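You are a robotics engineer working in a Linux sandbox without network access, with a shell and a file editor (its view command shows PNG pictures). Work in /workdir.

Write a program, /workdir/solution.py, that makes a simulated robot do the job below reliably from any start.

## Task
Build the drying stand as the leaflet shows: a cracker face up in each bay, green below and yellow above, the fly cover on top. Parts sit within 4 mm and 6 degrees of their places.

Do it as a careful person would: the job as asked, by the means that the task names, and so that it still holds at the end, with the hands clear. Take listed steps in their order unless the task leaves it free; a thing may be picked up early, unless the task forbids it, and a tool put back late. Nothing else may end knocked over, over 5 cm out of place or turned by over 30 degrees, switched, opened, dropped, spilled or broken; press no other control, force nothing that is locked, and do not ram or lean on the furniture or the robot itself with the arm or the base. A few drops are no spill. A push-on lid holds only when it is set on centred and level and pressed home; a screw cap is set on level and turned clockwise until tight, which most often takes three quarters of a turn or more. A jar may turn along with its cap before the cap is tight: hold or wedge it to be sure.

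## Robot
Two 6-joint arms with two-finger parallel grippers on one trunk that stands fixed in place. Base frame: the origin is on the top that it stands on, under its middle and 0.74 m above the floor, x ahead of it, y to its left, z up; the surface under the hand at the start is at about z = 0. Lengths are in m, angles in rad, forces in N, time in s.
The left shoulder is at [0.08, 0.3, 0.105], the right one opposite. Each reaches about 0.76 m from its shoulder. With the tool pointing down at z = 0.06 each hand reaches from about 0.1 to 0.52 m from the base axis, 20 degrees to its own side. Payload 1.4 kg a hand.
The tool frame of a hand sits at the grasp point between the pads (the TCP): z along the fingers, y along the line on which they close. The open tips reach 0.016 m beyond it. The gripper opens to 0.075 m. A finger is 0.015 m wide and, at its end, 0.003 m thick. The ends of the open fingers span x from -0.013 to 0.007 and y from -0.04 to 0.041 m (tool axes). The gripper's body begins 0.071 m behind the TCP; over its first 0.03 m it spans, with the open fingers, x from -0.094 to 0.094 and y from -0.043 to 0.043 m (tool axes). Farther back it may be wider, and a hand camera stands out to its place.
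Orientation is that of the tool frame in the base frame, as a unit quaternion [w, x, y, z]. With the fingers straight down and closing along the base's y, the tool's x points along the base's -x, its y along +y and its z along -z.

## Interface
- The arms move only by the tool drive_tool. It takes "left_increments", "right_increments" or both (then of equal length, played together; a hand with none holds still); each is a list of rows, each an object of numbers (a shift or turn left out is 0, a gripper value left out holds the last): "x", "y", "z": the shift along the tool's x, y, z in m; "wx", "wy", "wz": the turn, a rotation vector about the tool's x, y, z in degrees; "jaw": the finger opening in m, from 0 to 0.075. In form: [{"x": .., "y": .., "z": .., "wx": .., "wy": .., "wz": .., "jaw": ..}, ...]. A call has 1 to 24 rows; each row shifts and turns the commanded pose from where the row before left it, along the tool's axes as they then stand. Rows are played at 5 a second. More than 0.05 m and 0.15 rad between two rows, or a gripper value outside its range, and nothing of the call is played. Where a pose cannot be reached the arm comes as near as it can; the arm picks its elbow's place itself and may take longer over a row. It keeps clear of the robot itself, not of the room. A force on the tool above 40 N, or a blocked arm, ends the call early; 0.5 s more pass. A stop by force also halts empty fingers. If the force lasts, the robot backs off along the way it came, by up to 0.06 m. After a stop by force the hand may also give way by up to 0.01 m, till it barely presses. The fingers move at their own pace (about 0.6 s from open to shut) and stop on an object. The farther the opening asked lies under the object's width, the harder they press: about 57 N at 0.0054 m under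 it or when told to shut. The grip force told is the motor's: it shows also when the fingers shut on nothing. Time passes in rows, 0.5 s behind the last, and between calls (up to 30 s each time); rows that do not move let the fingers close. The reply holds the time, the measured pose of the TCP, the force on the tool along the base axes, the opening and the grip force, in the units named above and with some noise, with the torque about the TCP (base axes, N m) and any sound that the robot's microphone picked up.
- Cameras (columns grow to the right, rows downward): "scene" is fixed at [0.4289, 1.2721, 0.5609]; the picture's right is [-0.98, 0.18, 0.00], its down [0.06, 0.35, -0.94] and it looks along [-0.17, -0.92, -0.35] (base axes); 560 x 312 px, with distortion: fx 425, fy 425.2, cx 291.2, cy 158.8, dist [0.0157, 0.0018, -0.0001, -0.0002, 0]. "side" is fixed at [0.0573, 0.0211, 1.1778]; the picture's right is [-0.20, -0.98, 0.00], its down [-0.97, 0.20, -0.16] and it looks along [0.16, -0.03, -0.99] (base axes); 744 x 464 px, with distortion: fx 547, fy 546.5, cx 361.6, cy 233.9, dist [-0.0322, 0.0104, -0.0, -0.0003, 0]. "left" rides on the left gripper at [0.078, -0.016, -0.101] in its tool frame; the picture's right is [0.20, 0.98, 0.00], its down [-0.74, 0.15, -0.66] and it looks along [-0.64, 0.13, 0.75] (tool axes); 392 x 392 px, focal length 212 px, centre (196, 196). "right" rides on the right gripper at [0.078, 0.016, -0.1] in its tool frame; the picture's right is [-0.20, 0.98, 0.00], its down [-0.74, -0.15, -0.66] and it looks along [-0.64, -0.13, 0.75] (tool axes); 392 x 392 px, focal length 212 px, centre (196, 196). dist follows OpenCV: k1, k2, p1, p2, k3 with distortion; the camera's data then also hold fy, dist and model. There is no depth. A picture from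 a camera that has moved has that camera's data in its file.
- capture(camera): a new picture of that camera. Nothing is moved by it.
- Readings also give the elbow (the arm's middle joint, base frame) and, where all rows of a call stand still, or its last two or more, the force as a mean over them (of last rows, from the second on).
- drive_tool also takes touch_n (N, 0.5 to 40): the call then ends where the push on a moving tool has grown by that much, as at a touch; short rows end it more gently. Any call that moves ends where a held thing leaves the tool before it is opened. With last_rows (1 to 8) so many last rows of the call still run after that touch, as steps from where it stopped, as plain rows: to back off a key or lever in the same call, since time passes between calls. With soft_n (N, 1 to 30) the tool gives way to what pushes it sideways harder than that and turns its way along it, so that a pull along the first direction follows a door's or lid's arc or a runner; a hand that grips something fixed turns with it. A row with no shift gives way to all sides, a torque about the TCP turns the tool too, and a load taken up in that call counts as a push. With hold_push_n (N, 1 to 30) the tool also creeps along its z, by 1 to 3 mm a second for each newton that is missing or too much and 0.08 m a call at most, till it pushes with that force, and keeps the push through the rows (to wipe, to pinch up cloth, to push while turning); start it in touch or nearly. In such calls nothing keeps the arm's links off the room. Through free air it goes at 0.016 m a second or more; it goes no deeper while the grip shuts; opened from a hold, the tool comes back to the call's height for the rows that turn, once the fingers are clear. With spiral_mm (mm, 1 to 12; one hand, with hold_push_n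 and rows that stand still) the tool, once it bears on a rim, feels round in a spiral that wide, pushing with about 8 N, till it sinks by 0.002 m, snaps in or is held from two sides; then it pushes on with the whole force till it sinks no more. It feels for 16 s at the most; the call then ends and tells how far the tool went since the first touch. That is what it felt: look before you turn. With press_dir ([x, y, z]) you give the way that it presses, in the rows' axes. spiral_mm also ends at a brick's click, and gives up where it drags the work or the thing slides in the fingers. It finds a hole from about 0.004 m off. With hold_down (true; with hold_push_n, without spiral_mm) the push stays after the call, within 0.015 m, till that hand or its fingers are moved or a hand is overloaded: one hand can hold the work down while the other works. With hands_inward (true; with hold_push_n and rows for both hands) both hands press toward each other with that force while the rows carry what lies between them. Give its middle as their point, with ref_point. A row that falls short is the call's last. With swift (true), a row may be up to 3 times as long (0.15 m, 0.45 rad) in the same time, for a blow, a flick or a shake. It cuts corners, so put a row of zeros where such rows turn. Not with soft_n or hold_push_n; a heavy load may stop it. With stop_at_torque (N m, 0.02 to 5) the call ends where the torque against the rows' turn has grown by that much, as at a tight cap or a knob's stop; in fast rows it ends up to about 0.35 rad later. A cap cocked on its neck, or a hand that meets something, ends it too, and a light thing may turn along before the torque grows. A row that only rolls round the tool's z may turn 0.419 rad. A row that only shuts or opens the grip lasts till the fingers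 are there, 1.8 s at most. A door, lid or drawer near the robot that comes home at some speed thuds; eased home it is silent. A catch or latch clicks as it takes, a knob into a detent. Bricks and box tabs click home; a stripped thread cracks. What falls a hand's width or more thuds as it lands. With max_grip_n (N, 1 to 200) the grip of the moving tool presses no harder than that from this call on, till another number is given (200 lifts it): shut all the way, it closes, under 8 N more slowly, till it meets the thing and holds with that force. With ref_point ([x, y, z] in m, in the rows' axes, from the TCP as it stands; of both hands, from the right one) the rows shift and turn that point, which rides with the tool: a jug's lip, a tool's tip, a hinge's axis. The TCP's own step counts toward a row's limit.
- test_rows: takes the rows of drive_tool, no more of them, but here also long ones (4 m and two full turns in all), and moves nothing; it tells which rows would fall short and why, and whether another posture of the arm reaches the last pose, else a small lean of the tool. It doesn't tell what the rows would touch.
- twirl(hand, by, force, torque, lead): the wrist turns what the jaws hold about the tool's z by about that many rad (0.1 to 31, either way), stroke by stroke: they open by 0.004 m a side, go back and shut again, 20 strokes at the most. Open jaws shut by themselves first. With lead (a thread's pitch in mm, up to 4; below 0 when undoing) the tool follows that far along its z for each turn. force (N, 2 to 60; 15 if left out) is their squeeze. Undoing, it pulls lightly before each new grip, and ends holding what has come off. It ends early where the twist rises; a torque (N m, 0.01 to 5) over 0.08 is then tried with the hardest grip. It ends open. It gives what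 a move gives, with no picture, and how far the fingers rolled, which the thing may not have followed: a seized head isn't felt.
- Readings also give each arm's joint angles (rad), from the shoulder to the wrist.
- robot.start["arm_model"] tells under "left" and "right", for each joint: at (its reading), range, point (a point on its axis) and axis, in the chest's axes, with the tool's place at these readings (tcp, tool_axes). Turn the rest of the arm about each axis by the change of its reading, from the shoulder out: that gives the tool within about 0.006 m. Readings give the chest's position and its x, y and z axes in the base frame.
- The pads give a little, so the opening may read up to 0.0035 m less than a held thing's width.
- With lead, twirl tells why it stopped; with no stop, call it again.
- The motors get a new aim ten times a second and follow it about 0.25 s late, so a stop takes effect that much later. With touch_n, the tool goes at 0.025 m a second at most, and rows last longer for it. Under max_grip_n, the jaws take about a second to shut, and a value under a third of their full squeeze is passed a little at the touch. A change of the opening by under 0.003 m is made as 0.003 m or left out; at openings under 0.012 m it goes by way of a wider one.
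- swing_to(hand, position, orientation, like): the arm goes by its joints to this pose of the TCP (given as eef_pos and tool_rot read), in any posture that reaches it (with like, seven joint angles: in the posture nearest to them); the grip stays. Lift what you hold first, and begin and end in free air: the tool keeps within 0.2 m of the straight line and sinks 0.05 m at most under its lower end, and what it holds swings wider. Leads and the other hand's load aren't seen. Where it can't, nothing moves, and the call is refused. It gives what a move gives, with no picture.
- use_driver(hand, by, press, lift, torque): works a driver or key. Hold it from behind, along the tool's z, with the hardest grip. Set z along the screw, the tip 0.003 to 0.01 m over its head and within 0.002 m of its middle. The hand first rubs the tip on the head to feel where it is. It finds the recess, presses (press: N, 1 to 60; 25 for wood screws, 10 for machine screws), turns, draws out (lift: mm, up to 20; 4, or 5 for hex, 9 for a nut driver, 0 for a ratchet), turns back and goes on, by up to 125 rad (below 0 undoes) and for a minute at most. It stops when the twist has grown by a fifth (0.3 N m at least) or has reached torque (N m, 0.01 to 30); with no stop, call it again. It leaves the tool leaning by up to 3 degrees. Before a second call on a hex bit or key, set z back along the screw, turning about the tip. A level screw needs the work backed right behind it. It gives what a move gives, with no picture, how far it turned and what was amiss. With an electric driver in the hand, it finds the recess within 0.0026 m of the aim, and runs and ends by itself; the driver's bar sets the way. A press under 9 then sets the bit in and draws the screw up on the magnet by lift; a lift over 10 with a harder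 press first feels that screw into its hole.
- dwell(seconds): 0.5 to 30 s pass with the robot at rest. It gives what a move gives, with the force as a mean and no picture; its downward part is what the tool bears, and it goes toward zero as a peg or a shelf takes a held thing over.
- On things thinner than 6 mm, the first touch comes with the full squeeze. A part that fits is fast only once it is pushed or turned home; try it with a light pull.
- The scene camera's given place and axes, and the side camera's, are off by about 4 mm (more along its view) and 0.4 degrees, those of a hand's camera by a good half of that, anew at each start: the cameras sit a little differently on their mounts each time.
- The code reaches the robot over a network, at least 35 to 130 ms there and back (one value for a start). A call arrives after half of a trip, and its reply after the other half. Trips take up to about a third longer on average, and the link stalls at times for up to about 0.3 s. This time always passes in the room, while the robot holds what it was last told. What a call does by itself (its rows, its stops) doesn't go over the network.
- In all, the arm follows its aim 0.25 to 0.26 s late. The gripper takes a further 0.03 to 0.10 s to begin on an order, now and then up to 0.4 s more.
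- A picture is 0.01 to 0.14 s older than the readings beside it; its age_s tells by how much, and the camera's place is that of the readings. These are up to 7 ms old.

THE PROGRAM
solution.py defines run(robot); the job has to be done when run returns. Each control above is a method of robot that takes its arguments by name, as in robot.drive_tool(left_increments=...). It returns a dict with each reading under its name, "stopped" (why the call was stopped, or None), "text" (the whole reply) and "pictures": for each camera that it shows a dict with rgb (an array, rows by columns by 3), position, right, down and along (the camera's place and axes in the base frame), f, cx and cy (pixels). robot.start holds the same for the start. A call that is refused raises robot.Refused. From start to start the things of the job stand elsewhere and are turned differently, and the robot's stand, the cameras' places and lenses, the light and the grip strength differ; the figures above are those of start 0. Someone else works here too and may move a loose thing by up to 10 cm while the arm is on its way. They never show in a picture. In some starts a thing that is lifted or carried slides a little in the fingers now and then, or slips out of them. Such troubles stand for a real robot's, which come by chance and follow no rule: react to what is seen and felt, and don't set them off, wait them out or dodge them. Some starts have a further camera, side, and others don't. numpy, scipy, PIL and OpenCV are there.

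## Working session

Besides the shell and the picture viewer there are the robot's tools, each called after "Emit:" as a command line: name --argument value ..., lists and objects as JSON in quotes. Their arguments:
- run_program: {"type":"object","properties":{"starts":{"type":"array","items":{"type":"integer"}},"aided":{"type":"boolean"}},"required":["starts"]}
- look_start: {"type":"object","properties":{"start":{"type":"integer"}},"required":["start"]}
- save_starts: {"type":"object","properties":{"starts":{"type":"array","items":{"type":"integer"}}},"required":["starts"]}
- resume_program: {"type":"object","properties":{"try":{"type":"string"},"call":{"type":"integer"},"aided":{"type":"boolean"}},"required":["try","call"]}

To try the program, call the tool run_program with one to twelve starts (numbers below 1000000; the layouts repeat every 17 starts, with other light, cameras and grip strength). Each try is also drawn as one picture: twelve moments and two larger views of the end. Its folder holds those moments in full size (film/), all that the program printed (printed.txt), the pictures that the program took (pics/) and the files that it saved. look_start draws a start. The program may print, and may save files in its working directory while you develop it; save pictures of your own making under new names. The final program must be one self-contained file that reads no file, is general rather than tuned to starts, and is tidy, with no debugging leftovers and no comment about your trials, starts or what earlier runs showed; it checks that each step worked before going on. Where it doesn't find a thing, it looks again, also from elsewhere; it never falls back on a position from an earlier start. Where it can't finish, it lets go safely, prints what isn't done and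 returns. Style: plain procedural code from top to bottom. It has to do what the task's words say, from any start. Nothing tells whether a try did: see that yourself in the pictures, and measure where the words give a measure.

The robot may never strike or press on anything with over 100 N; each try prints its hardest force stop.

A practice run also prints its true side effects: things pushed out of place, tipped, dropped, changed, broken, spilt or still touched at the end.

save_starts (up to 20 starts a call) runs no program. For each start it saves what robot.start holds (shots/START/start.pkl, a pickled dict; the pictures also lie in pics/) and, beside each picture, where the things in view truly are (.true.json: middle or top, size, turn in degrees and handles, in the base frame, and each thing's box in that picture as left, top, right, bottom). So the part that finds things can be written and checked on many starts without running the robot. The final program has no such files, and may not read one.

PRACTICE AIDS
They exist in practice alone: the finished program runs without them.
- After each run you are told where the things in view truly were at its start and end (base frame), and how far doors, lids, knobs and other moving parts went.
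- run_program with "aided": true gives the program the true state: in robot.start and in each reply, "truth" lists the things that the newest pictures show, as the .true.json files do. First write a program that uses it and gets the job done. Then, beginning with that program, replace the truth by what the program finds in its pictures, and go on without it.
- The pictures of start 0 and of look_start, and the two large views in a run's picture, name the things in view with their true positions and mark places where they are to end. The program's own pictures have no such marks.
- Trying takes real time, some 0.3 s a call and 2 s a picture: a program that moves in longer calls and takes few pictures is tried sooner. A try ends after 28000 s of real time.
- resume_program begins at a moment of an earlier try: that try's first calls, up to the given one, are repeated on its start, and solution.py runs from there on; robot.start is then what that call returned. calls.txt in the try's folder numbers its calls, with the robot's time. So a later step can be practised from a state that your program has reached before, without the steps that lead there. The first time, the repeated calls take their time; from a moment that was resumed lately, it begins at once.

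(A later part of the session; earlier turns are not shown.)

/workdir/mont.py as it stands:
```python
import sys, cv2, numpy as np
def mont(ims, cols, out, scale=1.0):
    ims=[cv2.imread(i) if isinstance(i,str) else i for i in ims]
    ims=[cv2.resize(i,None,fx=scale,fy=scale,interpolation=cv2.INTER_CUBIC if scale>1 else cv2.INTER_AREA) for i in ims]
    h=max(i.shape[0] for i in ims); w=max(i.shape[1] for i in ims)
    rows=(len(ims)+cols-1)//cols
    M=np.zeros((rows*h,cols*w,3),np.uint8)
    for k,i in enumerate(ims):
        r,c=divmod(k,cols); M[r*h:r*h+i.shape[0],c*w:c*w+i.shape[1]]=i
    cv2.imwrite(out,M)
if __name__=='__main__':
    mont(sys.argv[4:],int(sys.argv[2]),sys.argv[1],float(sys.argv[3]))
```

View /workdir/runs/007_start0/film.png

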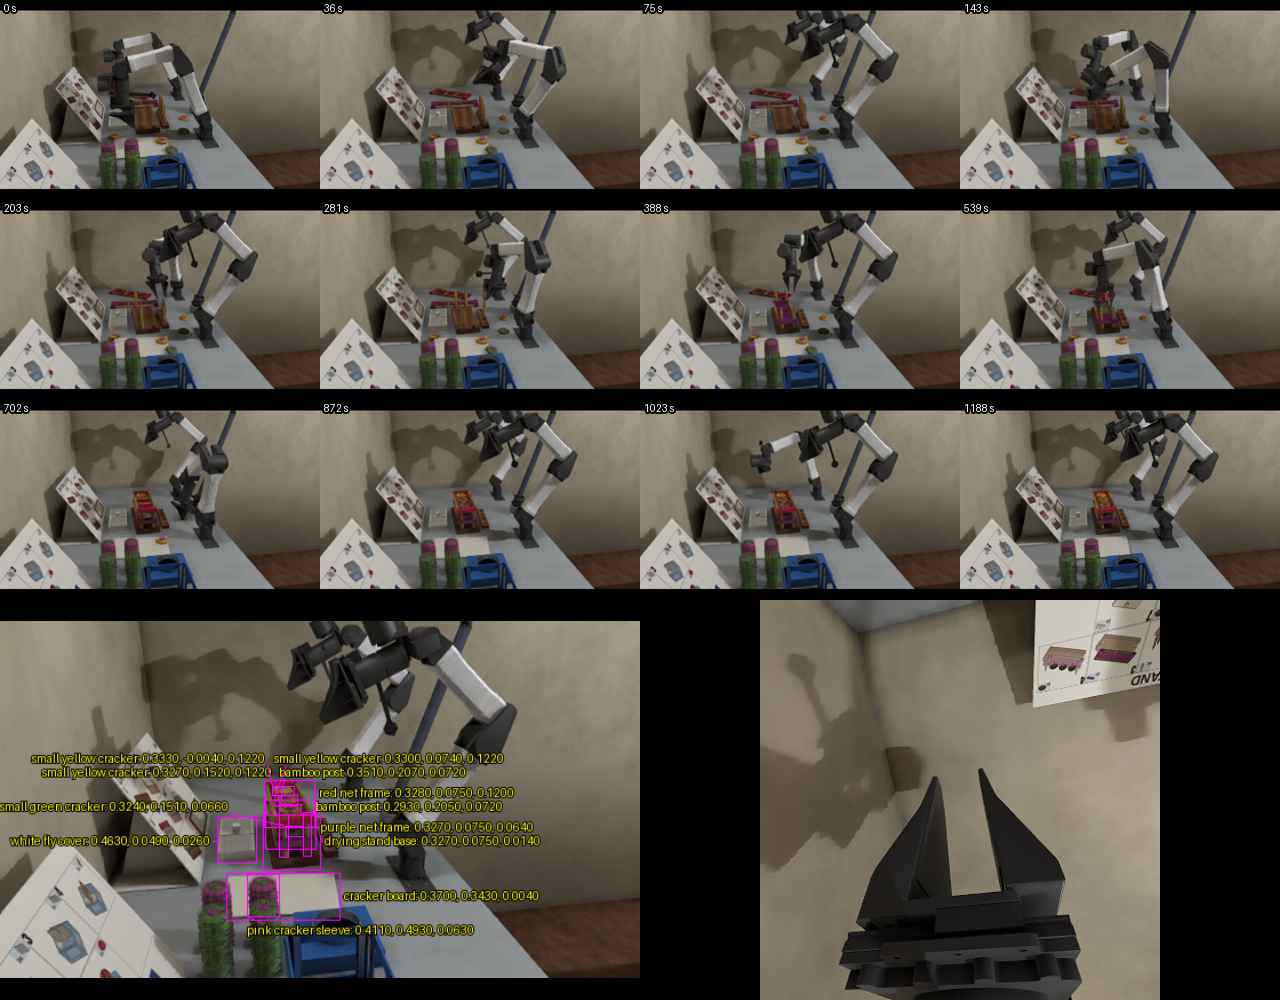

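```bash
cd /workdir && awk '/>> install \[.cover/{c++} c==1' runs/007_start0/log.txt | grep -v "travel" | cut -c1-150 | head -42
```

```text
644 t790 >> install ['cover']
644 t790 << plan_move  -> True cpu0.2
644 t790 >> take cover left lean-30 spin13 jaw44 room45 q(-0.5,0.6,1.3,0.9,0.4,0.7)
645 t793 << set_jaw l 44 -> 44.3/0N 26.2/0N cpu0.0
650 t803 << set_jaw l 44 -> 44.3/0N 26.2/0N cpu0.0
651 t803 look 240 l cover 98/0.83 d(1.5,0.0,0.0) r(0.0,0.0,-0.2) truth[0.465, 0.049, 0.026] err(-0.1,0.6,0.0) tilt 0.0/0 yaw-0.6 absent base 39/0.44,p
652 t805   glide l by (-1.9,-1.2,-22.7) err (2.1,-0.1,0.6) (-0.24,-0.27,-0.08) F (-6,2,-1) jaw 44.3 
653 t805 look 241 l cover 96/0.88 d(-0.2,0.1,0.0) r(0.0,0.0,0.1) truth[0.465, 0.049, 0.026] err(-0.3,0.6,0.0) tilt 0.0/0 yaw-0.5 absent base 42/0.48,p
654 t806   glide l by (-1.7,0.6,-10.7) err (0.8,0.1,-0.5) (-0.13,-0.05,-0.14) F (1,-1,1) jaw 44.3 
655 t806 look 242 l cover 98/0.80 d(-0.2,0.1,0.0) r(0.0,0.0,0.1) truth[0.465, 0.049, 0.026] err(-0.5,0.7,0.0) tilt 0.0/0 yaw-0.4 absent base 44/0.51,p
656 t808   glide l by (-0.7,-0.0,-13.1) err (-0.1,0.6,0.9) (0.17,0.19,-0.20) F (-1,1,-0) jaw 44.3 
657 t808 look 243 l cover 119/0.80 d(-0.1,0.1,0.0) r(0.0,0.0,0.0) truth[0.465, 0.049, 0.026] err(-0.6,0.9,0.0) tilt 0.0/0 yaw-0.4 absent base 45/0.48,
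658 t810 << set_jaw l 0 -> 23.1/22N 26.2/0N cpu0.0
659 t811 << set_jaw l 44 -> 44.1/0N 26.2/0N cpu0.0
660 t813   glide l by (-1.2,-0.6,47.9) err (0.1,0.6,-4.2) (0.40,0.79,-0.06) F (0,0,-1) jaw 44.1 
660 t813 << take cover left lean-30 spin13 jaw44 room45 q(-0.5,0.6,1.3,0.9,0.4,0.7) -> False cpu0.8
660 t813 >> search cover
663 t819 look 244 l cover - d(0.0,0.0,0.0) r(0.0,0.0,0.0) truth[0.465, 0.049, 0.026] err(-477.0,-48.9,-1000.0) tilt 0.0/0 yaw-89.8 absent 
666 t827 look 245 r cover - d(0.0,0.0,0.0) r(0.0,0.0,0.0) truth[0.465, 0.049, 0.026] err(-477.0,-49.0,-1000.0) tilt 0.0/0 yaw-89.8 absent 
667 t831 << look_for cover -> True cpu0.4
667 t831 << search cover -> True cpu1.4
667 t831 << plan_move  -> True cpu0.2
667 t831 >> take cover left lean-30 spin13 jaw44 room45 q(-0.5,0.6,1.3,0.9,0.4,0.7)
669 t837 << set_jaw l 44 -> 44.1/0N 26.2/0N cpu0.0
670 t837 look 246 l cover 131/0.89 d(0.4,-0.1,0.0) r(0.0,0.0,-0.1) truth[0.465, 0.049, 0.026] err(-0.1,0.2,0.0) tilt 0.0/0 yaw-0.4 absent base 39/0.47
671 t839   glide l by (-0.1,-6.8,-21.0) err (0.5,-1.6,2.4) (-0.20,-0.23,-0.11) F (-0,1,1) jaw 44.1 
672 t839 look 247 l cover 97/0.94 d(-0.2,0.0,0.0) r(0.0,0.0,0.0) truth[0.465, 0.049, 0.026] err(-0.3,0.2,0.0) tilt 0.0/0 yaw-0.3 absent base 41/0.47,p
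673 t840   glide l by (-0.6,1.9,-12.5) err (-0.0,-1.5,-0.8) (-0.19,0.01,-0.33) F (0,0,0) jaw 44.1 
674 t841   glide l by (0.0,1.5,0.8) err (-0.1,-0.9,-1.9) (0.08,0.25,-0.22) F (-1,0,-0) jaw 44.1 
675 t842   glide l by (0.1,0.9,1.9) err (-0.1,-1.0,-2.0) (-0.01,0.23,-0.04) F (0,-0,0) jaw 44.1 
676 t843   glide l by (0.1,1.0,2.0) err (-0.1,0.3,-1.9) (0.01,0.24,0.01) F (7,-4,2) jaw 44.1 
677 t844   glide l by (0.1,-0.3,1.9) err (-0.8,0.7,-3.1) (0.12,0.45,0.13) F (1,0,-0) jaw 44.1 
678 t844 look 248 l cover 125/0.78 d(0.0,0.1,0.0) r(0.0,0.0,0.0) truth[0.465, 0.049, 0.026] err(-0.3,0.3,0.0) tilt 0.0/0 yaw-0.3 absent base 43/0.49,p
679 t845   glide l by (1.8,-0.4,-10.8) err (1.4,-1.0,4.7) (-0.37,-0.55,-0.05) F (-4,1,-1) jaw 44.1 
680 t846   glide l by (-1.4,1.0,-4.7) err (0.8,0.6,2.3) (0.18,-0.37,0.16) F (-3,2,-1) jaw 44.1 
681 t847   glide l by (-0.8,-0.6,-2.3) err (0.6,0.3,2.0) (0.08,-0.29,0.16) F (0,0,1) jaw 44.1 
682 t848   glide l by (-0.6,-0.3,-2.0) err (0.1,0.3,-1.2) (0.15,-0.11,-0.15) F (-2,1,-1) jaw 44.1 
683 t849   glide l by (-0.1,-0.3,1.2) err (0.0,0.4,-1.0) (0.15,-0.11,-0.08) F (-0,0,0) jaw 44.1 
684 t849 look 249 l cover 122/0.79 d(-0.0,0.1,0.0) r(0.0,0.0,0.0) truth[0.465, 0.049, 0.026] err(-0.3,0.3,0.0) tilt 0.0/0 yaw-0.3 absent base 46/0.52,
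685 t852 << set_jaw l 0 -> 23.1/23N 26.2/0N cpu0.0
686 t853 << set_jaw l 44 -> 44.1/0N 26.2/0N cpu0.0
687 t855   glide l by (0.4,1.1,46.2) err (-0.2,0.9,-5.2) (0.51,0.57,0.28) F (-5,2,-2) jaw 44.1 
```

```bash
cd /workdir && R=runs/007_start0; grep "look" $R/log.txt | awk '/green 2|yellow 2/' | cut -c1-175 | head -32; python3 mont.py v/m.png 3 0.75 $R/o243.jpg $R/o247.jpg $R/o019.jpg $R/o092.jpg $R/o118.jpg $R/o119.jpg
```

```text
38 t75 << look_for green 2 -> True cpu0.6
38 t75 << look_for yellow 2 -> True cpu0.6
300 t376 look 113 r purple 142/0.91 d(0.2,0.0,0.4) r(0.1,0.0,-0.1) truth[0.327, 0.075, 0.082] err(-0.0,-0.4,-0.6) tilt 0.1/0 yaw-0.2 absent base 47/0.56,cover 12/0.43,yellow 2
314 t399 look 117 l green 2 67/0.74 d(-1.6,1.4,0.6) r(0.1,-0.2,-0.0) truth[0.502, 0.386, 0.013] err(0.7,1.2,0.8) tilt 12.9/15 absent 
316 t400 look 118 l green 2 70/0.76 d(-0.2,0.0,0.2) r(0.1,-0.2,-0.0) truth[0.502, 0.386, 0.013] err(0.5,1.2,1.0) tilt 12.7/15 absent 
318 t402 look 119 l green 2 70/0.78 d(-0.1,0.0,0.2) r(0.1,-0.2,-0.0) truth[0.502, 0.386, 0.013] err(0.4,1.1,1.1) tilt 12.5/15 absent 
324 t407 look 120 l green 2 69/0.81 d(-0.2,0.0,0.2) r(0.1,-0.2,-0.0) truth[0.502, 0.386, 0.013] err(0.2,1.1,1.3) tilt 12.3/15 absent 
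328 t412 look 121 l green 2 58/0.94 d(0.1,-0.7,2.2) r(-0.0,-0.1,-0.1) truth[0.501, 0.386, 0.058] err(0.2,0.8,2.0) tilt 12.6/15 absent 
333 t423 look 122 r green 2 41/0.68 d(-0.3,-2.0,-0.7) r(0.2,-0.0,-0.0) truth[0.331, -0.003, 0.108] err(-0.9,-0.0,-0.5) tilt 0.2/3 absent 
334 t423 look 123 l green 2 59/0.77 d(0.1,0.2,0.1) r(-0.3,-0.1,0.2) truth[0.331, -0.003, 0.108] err(-0.8,0.2,-0.4) tilt 0.2/3 absent 
338 t428 look 124 r green 2 38/0.72 d(-0.4,-0.3,-0.1) r(0.1,0.0,-0.0) truth[0.33, -0.003, 0.087] err(-0.4,0.7,-0.4) tilt 0.3/3 absent 
339 t428 look 125 l green 2 59/0.76 d(-0.3,-0.2,0.1) r(-0.3,-0.0,0.0) truth[0.33, -0.003, 0.087] err(-0.7,0.5,-0.3) tilt 0.2/3 absent red 52/0.59
346 t434 look 126 r green 2 38/0.71 d(-0.3,-0.2,-0.2) r(0.1,0.1,-0.0) truth[0.33, -0.002, 0.079] err(-0.1,-0.0,0.1) tilt 0.2/3 absent 
347 t434 look 127 l green 2 55/0.82 d(-0.5,0.1,0.0) r(-0.2,0.0,-0.1) truth[0.33, -0.002, 0.079] err(-0.8,0.0,0.1) tilt 0.2/3 absent red 50/0.52
350 t437 look 128 r green 2 36/0.71 d(0.2,0.3,0.2) r(0.1,-0.0,0.0) truth[0.331, -0.002, 0.071] err(-0.3,0.9,-0.7) tilt 0.2/3 absent 
351 t437 look 129 l green 2 56/0.83 d(-0.5,-0.4,0.4) r(-0.2,-0.0,-0.0) truth[0.331, -0.002, 0.071] err(-0.8,0.5,-0.3) tilt 0.3/3 absent red 46/0.52
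354 t440 look 130 r green 2 36/0.73 d(0.2,0.0,-0.2) r(0.1,-0.0,0.0) truth[0.333, -0.003, 0.066] err(-0.8,0.3,0.1) tilt 0.7/1 absent 
355 t440 look 131 l green 2 56/0.66 d(-0.3,-0.0,0.2) r(-0.3,0.0,0.0) truth[0.333, -0.003, 0.066] err(-1.2,0.2,0.3) tilt 0.8/1 absent red 42/0.54
359 t445 look 132 r green 2 41/0.79 d(0.1,1.0,0.1) r(0.1,0.0,-0.0) truth[0.333, -0.003, 0.066] err(-1.1,1.3,-2.5) tilt 0.1/0 absent 
360 t445 look 133 l green 2 70/0.64 d(-0.1,-1.1,0.4) r(-0.1,-0.0,0.0) truth[0.333, -0.003, 0.066] err(-1.2,0.1,-2.1) tilt 0.1/0 absent 
391 t489 look 142 r green 0 58/0.82 d(-0.0,-0.0,0.6) r(0.1,-0.0,-0.1) truth[0.33, 0.077, 0.088] err(-1.3,-0.2,0.6) tilt 0.2/4 absent yellow 2 13/0.38
398 t495 look 144 r green 0 58/0.80 d(-0.0,-0.0,0.5) r(0.1,-0.1,-0.2) truth[0.329, 0.077, 0.079] err(-0.7,0.1,0.3) tilt 0.4/4 absent yellow 2 10/0.37
511 t631 look 189 l yellow 2 68/0.91 d(0.6,0.2,0.0) r(-0.0,-0.0,-0.0) truth[0.483, 0.237, 0.012] err(-0.1,0.5,0.1) tilt 12.1/12 absent 
513 t633 look 190 l yellow 2 71/0.83 d(0.1,0.1,0.0) r(-0.0,-0.0,-0.0) truth[0.483, 0.237, 0.012] err(-0.0,0.6,0.1) tilt 12.1/12 absent base 33/0.51
519 t638 look 191 l yellow 2 71/0.71 d(-0.0,-0.0,0.0) r(-0.0,-0.0,-0.0) truth[0.483, 0.237, 0.012] err(-0.1,0.6,0.1) tilt 12.1/12 absent 
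522 t641 look 192 l yellow 2 73/0.78 d(0.1,0.0,0.0) r(-0.0,-0.1,-0.0) truth[0.483, 0.237, 0.012] err(-0.1,0.7,0.1) tilt 12.0/12 absent base 26/0.53,cover 45/0.47
526 t647 look 193 l yellow 2 60/0.71 d(-1.0,-0.5,0.2) r(0.1,0.1,-0.1) truth[0.481, 0.237, 0.052] err(-0.2,0.6,0.8) tilt 12.0/12 absent 
531 t658 look 194 r yellow 2 27/0.86 d(0.2,0.2,-0.3) r(-0.1,-0.1,0.1) truth[0.332, -0.001, 0.164] err(-1.0,0.2,0.7) tilt 0.4/1 absent 
532 t658 look 195 l yellow 2 61/0.80 d(-0.2,0.2,-0.2) r(-0.1,0.1,0.1) truth[0.332, -0.001, 0.164] err(-1.2,0.4,0.5) tilt 0.5/1 absent 
534 t660 look 196 r yellow 2 25/0.89 d(-0.2,-0.3,0.4) r(-0.0,-0.2,-0.1) truth[0.332, -0.003, 0.144] err(-1.5,0.9,0.4) tilt 0.1/1 absent 
535 t660 look 197 l yellow 2 61/0.79 d(-0.6,-0.0,-0.0) r(-0.0,-0.1,0.0) truth[0.332, -0.003, 0.144] err(-2.1,0.9,0.4) tilt 0.1/1 absent 
542 t666 look 198 r yellow 2 25/0.86 d(-0.1,-0.2,0.3) r(-0.1,-0.1,-0.0) truth[0.332, -0.003, 0.135] err(-2.2,0.3,0.6) tilt 0.2/1 absent 
```

View /workdir/v/m.png

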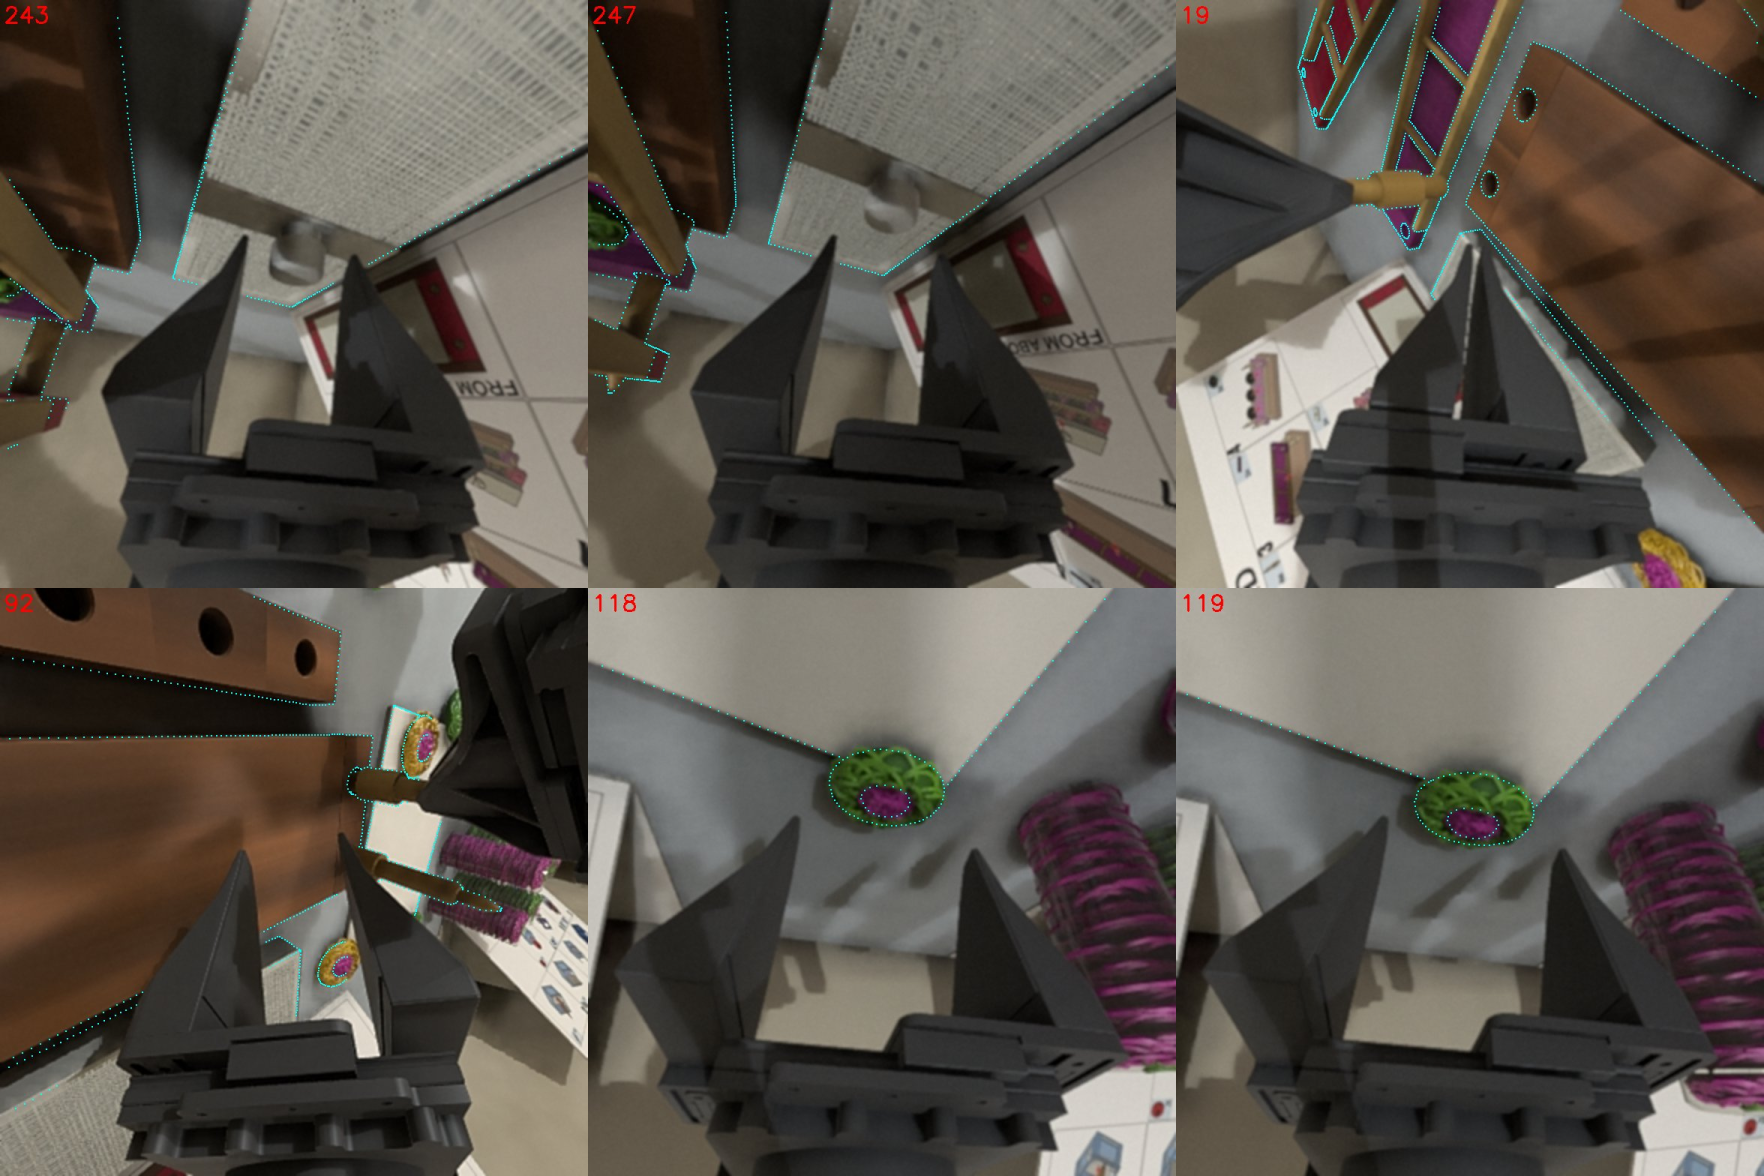

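```bash
cd /workdir && wc -l src/*.py && cat src/a_model.py
```

```text
  357 src/a_model.py
  338 src/b_vision.py
  222 src/c_motion.py
  152 src/d_find.py
  244 src/e_handle.py
   78 src/f_job.py
 1391 total
"""Builds the drying stand: four posts, two net frames with their crackers, and the fly cover.

The hand cameras do all the looking. Outlines of the parts are fitted to each picture, and one
Kalman filter holds both the parts' poses and the arms' errors. Each part is found, picked up,
lowered into its place in small checked steps, and measured there before the next one is begun.
"""

from itertools import product

import cv2
import numpy as np
from scipy.spatial import ConvexHull, cKDTree
from scipy.spatial.distance import cdist

MM = 0.001
DEG = np.pi / 180
X, Y, Z = range(3)
HANDS = ("left", "right")
OTHER = {"left": "right", "right": "left"}


# ---------------------------------------------------------------------------------- poses

def shift(x=0.0, y=0.0, z=0.0):
    T = np.eye(4)
    T[:3, 3] = x, y, z
    return T


def turn(axis, angle):
    i, j = (axis + 1) % 3, (axis + 2) % 3
    T = np.eye(4)
    T[i, i] = T[j, j] = np.cos(angle)
    T[j, i] = np.sin(angle)
    T[i, j] = -T[j, i]
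    return T


def inverse(T):
    back = np.eye(4)
    back[:3, :3] = T[:3, :3].T
    back[:3, 3] = -T[:3, 3] @ T[:3, :3]
    return back


def twist(v):
    """The pose with shift v[:3] and rotation vector v[3:]."""
    T = shift(*v[:3])
    T[:3, :3] = cv2.Rodrigues(np.array(v[3:], float))[0]
    return T


def untwist(T):
    return np.concatenate([T[:3, 3], cv2.Rodrigues(T[:3, :3].copy())[0].ravel()])


def adjoint(T):
    """Turns a small motion in the axes of T into one in base axes."""
    x, y, z = T[:3, 3]
    A = np.zeros((6, 6))
    A[:3, :3] = A[3:, 3:] = T[:3, :3]
    A[:3, 3:] = np.array([[0, -z, y], [z, 0, -x], [-y, x, 0]]) @ T[:3, :3]
    return A


def moved(T, points):
    return points @ T[:3, :3].T + T[:3, 3]


def ramp(value, zero, one):
    return np.clip((value - zero) / (one - zero), 0, 1)


def norm(v):
    return np.linalg.norm(v, axis=-1)


# ---------------------------------------------------------------------------------- the arms

FOOT = {"left": shift(0.06, 0.3, 0.105), "right": shift(0.06, -0.3, 0.105)}
SHOULDER, UPPER_ARM, FOREARM, CRANK, WRIST = 0.02, 0.264, 0.2522, 0.2402, 0.0739
LINKS = [shift(), shift(SHOULDER), shift(z=UPPER_ARM), shift(-0.06, 0, 0.245), shift(z=WRIST), shift()]
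AXES = [Z, Y, Y, Y, X, Z]
TCP = shift(0.044, 0, 0.1663)
LOWEST = np.array([-2.4, -1.3, 0.42, -1.536, -1.536, -2.059])
HIGHEST = np.array([2.4, 2.059, 2.95, 1.536, 1.536, 2.059])
BACKLASH = 0.002
RESTING = np.array([0.0, -0.6, 1.5, 1.2, 0.0, 0.0])
DOWN = turn(Y, np.pi)


def link_frames(foot, q):
    """The frames of the six joints and of the tool."""
    frames = []
    for link, axis, angle in zip(LINKS, AXES, q):
        foot = foot @ link @ turn(axis, angle)
        frames.append(foot)
    return frames + [foot @ TCP]


def joint_angles(foot, tool):
    """The joint angles that give this tool pose, whatever their range; None if it is too far."""
    wrist = inverse(foot) @ tool @ inverse(TCP)
    heading = np.arctan2(wrist[1, 3], wrist[0, 3])
    M = turn(Z, -heading) @ wrist
    pitch = np.arctan2(M[0, 2], M[2, 2]) % (2 * np.pi)
    out, up = M[0, 3] - SHOULDER - WRIST * np.sin(pitch), M[2, 3] - WRIST * np.cos(pitch)
    cosine = (out ** 2 + up ** 2 - UPPER_ARM ** 2 - FOREARM ** 2) / (2 * UPPER_ARM * FOREARM)
    if abs(cosine) >= 1:
        return None
    bend = np.arccos(cosine)
    shoulder = np.arctan2(out, up) - np.arctan2(FOREARM * np.sin(bend), UPPER_ARM + FOREARM * cosine)
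    return np.array([heading, shoulder, bend + CRANK, pitch - shoulder - bend - CRANK,
                     np.arcsin(np.clip(-M[1, 2], -1, 1)), np.arctan2(M[1, 0], M[1, 1])])


def sag(q):
    """How far each joint gives under the weight of the hand, unseen by its motor."""
    pitch = q[1] + q[2] + q[3]
    roll_lever = 0.04 * np.sin(q[4]) * np.cos(pitch)
    wrist_lever = (WRIST + 0.04 * np.cos(q[4])) * np.sin(pitch)
    elbow_lever = wrist_lever + FOREARM * np.sin(q[1] + q[2] - CRANK)
    shoulder_lever = elbow_lever + UPPER_ARM * np.sin(q[1])
    return np.array([0, 0.0204 * shoulder_lever, -0.0118 * elbow_lever,
                     0.0506 * wrist_lever + 0.001 * np.tanh(wrist_lever / 0.005),
                     0.127 * roll_lever + 0.0015 * np.tanh(roll_lever / 0.005), 0])


def arm_balls():
    """Balls (x, y, z, radius in mm) that cover each link of an arm, in that link's frame."""
    foot = [(0, 0, -75, 48), (0, 0, -38, 50), (12, 0, 0, 52)]
    upper_arm = [(0, 0, z, 42) for z in (75, 115, 155, 195, 240)]
    forearm = [(-15, 0, 0, 55)] + [(-60, 0, z, 38) for z in (30, 75, 120, 165, 205, 245)]
    wrist = [(0, 0, 25, 35), (-40, 0, 74, 36), (-65, 0, 74, 36)]
    motor = [(0, 0, z, 33) for z in (-10, 20, 50)]
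    return {0: foot, 1: upper_arm, 2: forearm, 3: wrist, 5: motor}


def finger_balls():
    """Balls that cover the finger on the +y side when it is shut, in the tool frame (mm)."""
    balls = []
    for z in (14.5, 10, 4, -3, -11, -20, -31, -45, -62):
        radius = np.interp(-z, (-16, 17, 49), (3, 7.5, 26)) / 2
        back = np.interp(-z, (-16, 35, 58), (-6, -50, -95))
        count = int((7 - back) / max(5.5, 1.4 * radius)) + 1
        balls += [(x, radius, z, radius) for x in np.linspace(7 - radius, back + radius, count)]
    return balls


def palm_balls(side):
    """Balls that cover the gripper's body and its camera, in the tool frame (mm)."""
    body = [(x, y, -82, 20) for x in (-78, -55, -32, -9) for y in (-36, -12, 12, 36)]
    stalk = [(x, side * (x + 20) / 6, -112 + x / 12, 9) for x in (-10, 5, 20, 35, 50)]
    return body + stalk + [(80, side * 16 + y, -104, 17) for y in (-8, 8)]


ARM_BALLS = {link: np.array(balls) * MM for link, balls in arm_balls().items()}
FINGER_BALLS = np.array(finger_balls()) * MM
PALM_BALLS = {"left": np.array(palm_balls(-1)) * MM, "right": np.array(palm_balls(1)) * MM}
FOOT_BALLS = len(ARM_BALLS[0])
LONG_LINKS = FOOT_BALLS + len(ARM_BALLS[1]) + len(ARM_BALLS[2]) - 2
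ALL_LINKS = sum(map(len, ARM_BALLS.values()))


# ---------------------------------------------------------------------------------- the parts

PLAIN, WOOD, BAMBOO, YELLOW, GREEN, PURPLE, RED, BLUE, WHITE, PALE, HOLE = range(11)

# Range of hue (degrees) and of saturation in the plane of log(red / green) and log(blue / green).
HUES = {WOOD: (-58, -22, 0.22, 1.2), BAMBOO: (-84, -58, 0.3, 1.05), YELLOW: (-95, -70, 0.85, 9),
        GREEN: (-150, -97, 0.35, 9), PURPLE: (24, 60, 0.35, 9), RED: (-8, 24, 0.55, 9),
        BLUE: (115, 175, 0.45, 9)}


def solid(corners, colour, rounded):
    """A convex piece with the given corners (mm). Pieces that are PLAIN have no outline to match."""
    corners = np.array(corners, float) * MM
    hull = ConvexHull(corners)
    faces, edges = hull.equations, []
    for i in range(0 if colour == PLAIN else len(faces)):
        for k, j in enumerate(hull.neighbors[i]):
            if j > i and faces[i, :3] @ faces[j, :3] < 0.9999:
                a, b = corners[np.delete(hull.simplices[i], k)]
                count = max(1, round(norm(b - a) / (3 * MM)))
                edges += [np.concatenate([a + (s + 0.5) / count * (b - a), (b - a) / count, faces[i], faces[j]])
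                          for s in range(count)]
    half = np.ptp(corners, axis=0) / 2
    return dict(colour=colour, faces=np.unique(faces.round(6), axis=0), edges=np.reshape(edges, (-1, 14)),
                middle=corners.min(0) + half, half=half, rounding=half[X] if rounded else 0.0)


def box(xs, ys, zs, colour=PLAIN):
    return solid([(x, y, z) for x in xs for y in ys for z in zs], colour, False)


def lathe(profile, colour=PLAIN, x=0, y=0):
    """A round piece about an upright axis, from pairs of height and radius."""
    angles = np.arange(20) * np.pi / 10
    return solid([(x + 1.006 * r * np.cos(a), y + 1.006 * r * np.sin(a), z) for z, r in profile for a in angles],
                 colour, True)


HOLES = [(x, y) for x in (-131, 131) for y in (-29, 29)]
BAYS = (-78, 0, 78)
RAIL = 42.25 * MM
BASE_TOP, POST_FOOT, POST_LENGTH, NET, FRAME_TOP = 28 * MM, 8 * MM, 127 * MM, 2 * MM, 16 * MM
BOARD_TOP, CRACKER_RADIUS, HOLDER_FLOOR, LEAFLET_SLOPE = 8 * MM, 27.5 * MM, 5.5 * MM, 62 * DEG
HOLDER_HOLES = np.array([-82.5, -27.5, 27.5, 82.5]) * MM
LEDGE = {"purple": 56 * MM, "red": 111 * MM}


def bores(radius, z):
    return [lathe([(z - 0.1, radius), (z + 0.05, radius)], HOLE, x, y) for x, y in HOLES]


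def net_frame(colour, bore):
    pieces = [box((-115.5, 115.5), (-38.5, 38.5), (0.5, 2), colour)]
    for s in (-1, 1):
        pieces += [box((s * 115.5, s * 146), (-46, 46), (0, 16), colour),
                   box((-115.5, 115.5), (s * 38.5, s * 46), (0, 16), BAMBOO),
                   box((s * 36.8, s * 41.2), (-38.5, 38.5), (0.5, 10.8), BAMBOO)]
    return pieces + bores(bore, 16)


def cracker(colour):
    return [lathe([(2, 24), (5, 27), (8, 26), (10, 20)], colour), lathe([(10, 11.5), (12.5, 10)], PURPLE)]


SHAPES = {
    "base": [box((-146, 146), (-58, 58), (0, 28), WOOD)] + bores(9.2, 28),
    "holder": [box((-110, 110), (-18, 18), (0, 20), WOOD)],
    "post": [lathe([(0, 6), (1.5, 7), (20, 7)], BAMBOO), lathe([(20, 10.5), (48, 10.5)], BAMBOO),
             lathe([(48, 7.1), (101.5, 7.1), (103.5, 5.5)], BAMBOO), lathe([(103, 4), (119, 4), (127, 0.8)], BAMBOO)],
    "purple": net_frame(PURPLE, 8.9),
    "red": net_frame(RED, 5.5),
    "green": cracker(GREEN),
    "yellow": cracker(YELLOW),
    "cover": [box((-112, 112), (-46, 46), (25.7, 26), WHITE), box((-111.9, 111.9), (-45.9, 45.9), (0, 25.7), PALE),
              lathe([(26, 10), (52, 10)])],
    "board": [box((-122.5, 122.5), (-82.5, 82.5), (7.7, 8), WHITE), box((-122.3, 122.3), (-82.3, 82.3), (0, 7.7))],
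    "leaflet": [box((0, 305), (-215, 215), (-15, 0))],
    "table": [box((-500, 1500), (-1500, 1500), (-100, 0))],
    "wall": [box((0, 500), (-1500, 1500), (0, 1500))],
    "trunk": [lathe([(0, 52), (85, 52)], x=-10), lathe([(0, 35), (900, 35)], x=-20)]
    + [box((20, 100), (y - 102, y + 102), (0, 12)) for y in (-300, 300)],
    "unexplored": [box((190, 800), (-1000, 1000), (0, 135))],
    "haze": [box((-220, 220), (-220, 220), (0, 70))],
    "camera": [],
}

# The points of each part that must be well over their places as it is lowered (m).
KEY_POINTS = {kind: np.array(points) * MM for kinds, points in (
    (["post"], [(0, 0, 0), (0, 0, 40)]), (["purple", "red"], [(x, y, 0) for x, y in HOLES]),
    (["green", "yellow"], [(-10, 0, 0), (10, 0, 0)]), (["cover"], [(-112, 0, 0), (112, 0, 0)])) for kind in kinds}


# ---------------------------------------------------------------------------------- what is known

# belief: the filter's state and covariance, with six numbers for each slot. parts: each thing's kind, what it is
# on or held by, and its rough pose there. arms: the latest readings. session: the robot and other odds and ends.
belief, slots, parts, arms, session = {}, {}, {}, {}, {}


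def spread(across, up, tilt, spin):
    """Standard deviations of a pose, from mm and degrees."""
    return np.array([across * MM, across * MM, up * MM, tilt * DEG, tilt * DEG, spin * DEG])


def believe(slot, sigma, mean=0.0):
    """Starts a slot of the filter afresh."""
    if slot not in slots:
        slots[slot] = slice(len(belief["x"]), len(belief["x"]) + 6)
        belief.update(x=np.pad(belief["x"], (0, 6)), P=np.pad(belief["P"], (0, 6)))
    at = slots[slot]
    belief["x"][at] = mean
    belief["P"][at] = belief["P"][:, at] = 0
    belief["P"][at, at] = np.diag(np.square(sigma))


def loosen(slot, sigma, axes=np.eye(4)):
    """Allows for an unseen motion of this size, along and about the given axes of the slot's own frame."""
    belief["P"][slots[slot], slots[slot]] += adjoint(axes) @ np.diag(np.square(sigma)) @ adjoint(axes).T


def estimate(slot):
    return belief["x"][slots[slot]]


def true_foot(hand):
    return FOOT[hand] @ twist(estimate(hand + " foot"))


def true_frames(hand, q):
    """The true link frames of an arm whose motors read q."""
    slack = np.array([arms[hand]["slack"], 0, 0, 0, 0, 0])
    return link_frames(true_foot(hand), q + sag(q) + slack + estimate(hand + " joints") + estimate(hand + " play"))


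def motor_angles(hand, tool, margin=0.02):
    """The motor angles that truly bring the tool to this pose; None if it is out of reach."""
    q = joint_angles(true_foot(hand), tool)
    if q is None:
        return None
    q = q - estimate(hand + " joints") - estimate(hand + " play")
    q = q - sag(q)
    q[0] -= arms[hand]["slack"]
    return q if min((q - LOWEST).min(), (HIGHEST - q).min()) > margin else None


def pose_and_slope(name):
    """The pose of a part or hand, and how it moves with the filter's state."""
    if name in parts:
        T, slope = pose_and_slope(parts[name]["on"])
        T = T @ parts[name]["anchor"] @ twist(estimate(name))
        slope[:, slots[name]] = adjoint(T)
        return T, slope
    slope = np.zeros((6, len(belief["x"])))
    if name is None:
        return np.eye(4), slope
    frames = true_frames(name, arms[name]["q"])
    slope[:, slots[name + " foot"]] = adjoint(true_foot(name))
    screws = np.array([adjoint(frame)[:, 3 + axis] for frame, axis in zip(frames, AXES)]).T
    slope[:, slots[name + " joints"]] = slope[:, slots[name + " play"]] = screws
    return frames[-1], slope


def where(name):
    return pose_and_slope(name)[0]


def kind_of(name):
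    return name.split()[0]


def note_part(name, on, pose, sigma=np.zeros(6)):
    """Records that a part is at this pose (base frame) and moves with `on`: a hand, a part or nothing."""
    parts[name] = dict(on=on, anchor=inverse(where(on)) @ pose, missed=0)
    believe(name, sigma)


def between(a, b):
    """The pose of b in the frame of a."""
    return inverse(where(a)) @ where(b)


def family(name):
    """The part or hand, and all that rides on it."""
    return [name] + [member for child in parts if parts[child]["on"] == name for member in family(child)]


def balls_of(hand, q, jaw):
    """The balls (x, y, z, radius) that cover an arm: its links, its fingers, and last its camera."""
    frames = true_frames(hand, q)
    finger = FINGER_BALLS + [0, jaw / 2, 0, 0]
    groups = [(frames[link], balls) for link, balls in ARM_BALLS.items()]
    groups.append((frames[-1], np.concatenate([finger, finger * [1, -1, 1, 1], PALM_BALLS[hand]])))
    return np.concatenate([np.column_stack([moved(T, balls[:, :3]), balls[:, 3]]) for T, balls in groups]), frames[-1]
```

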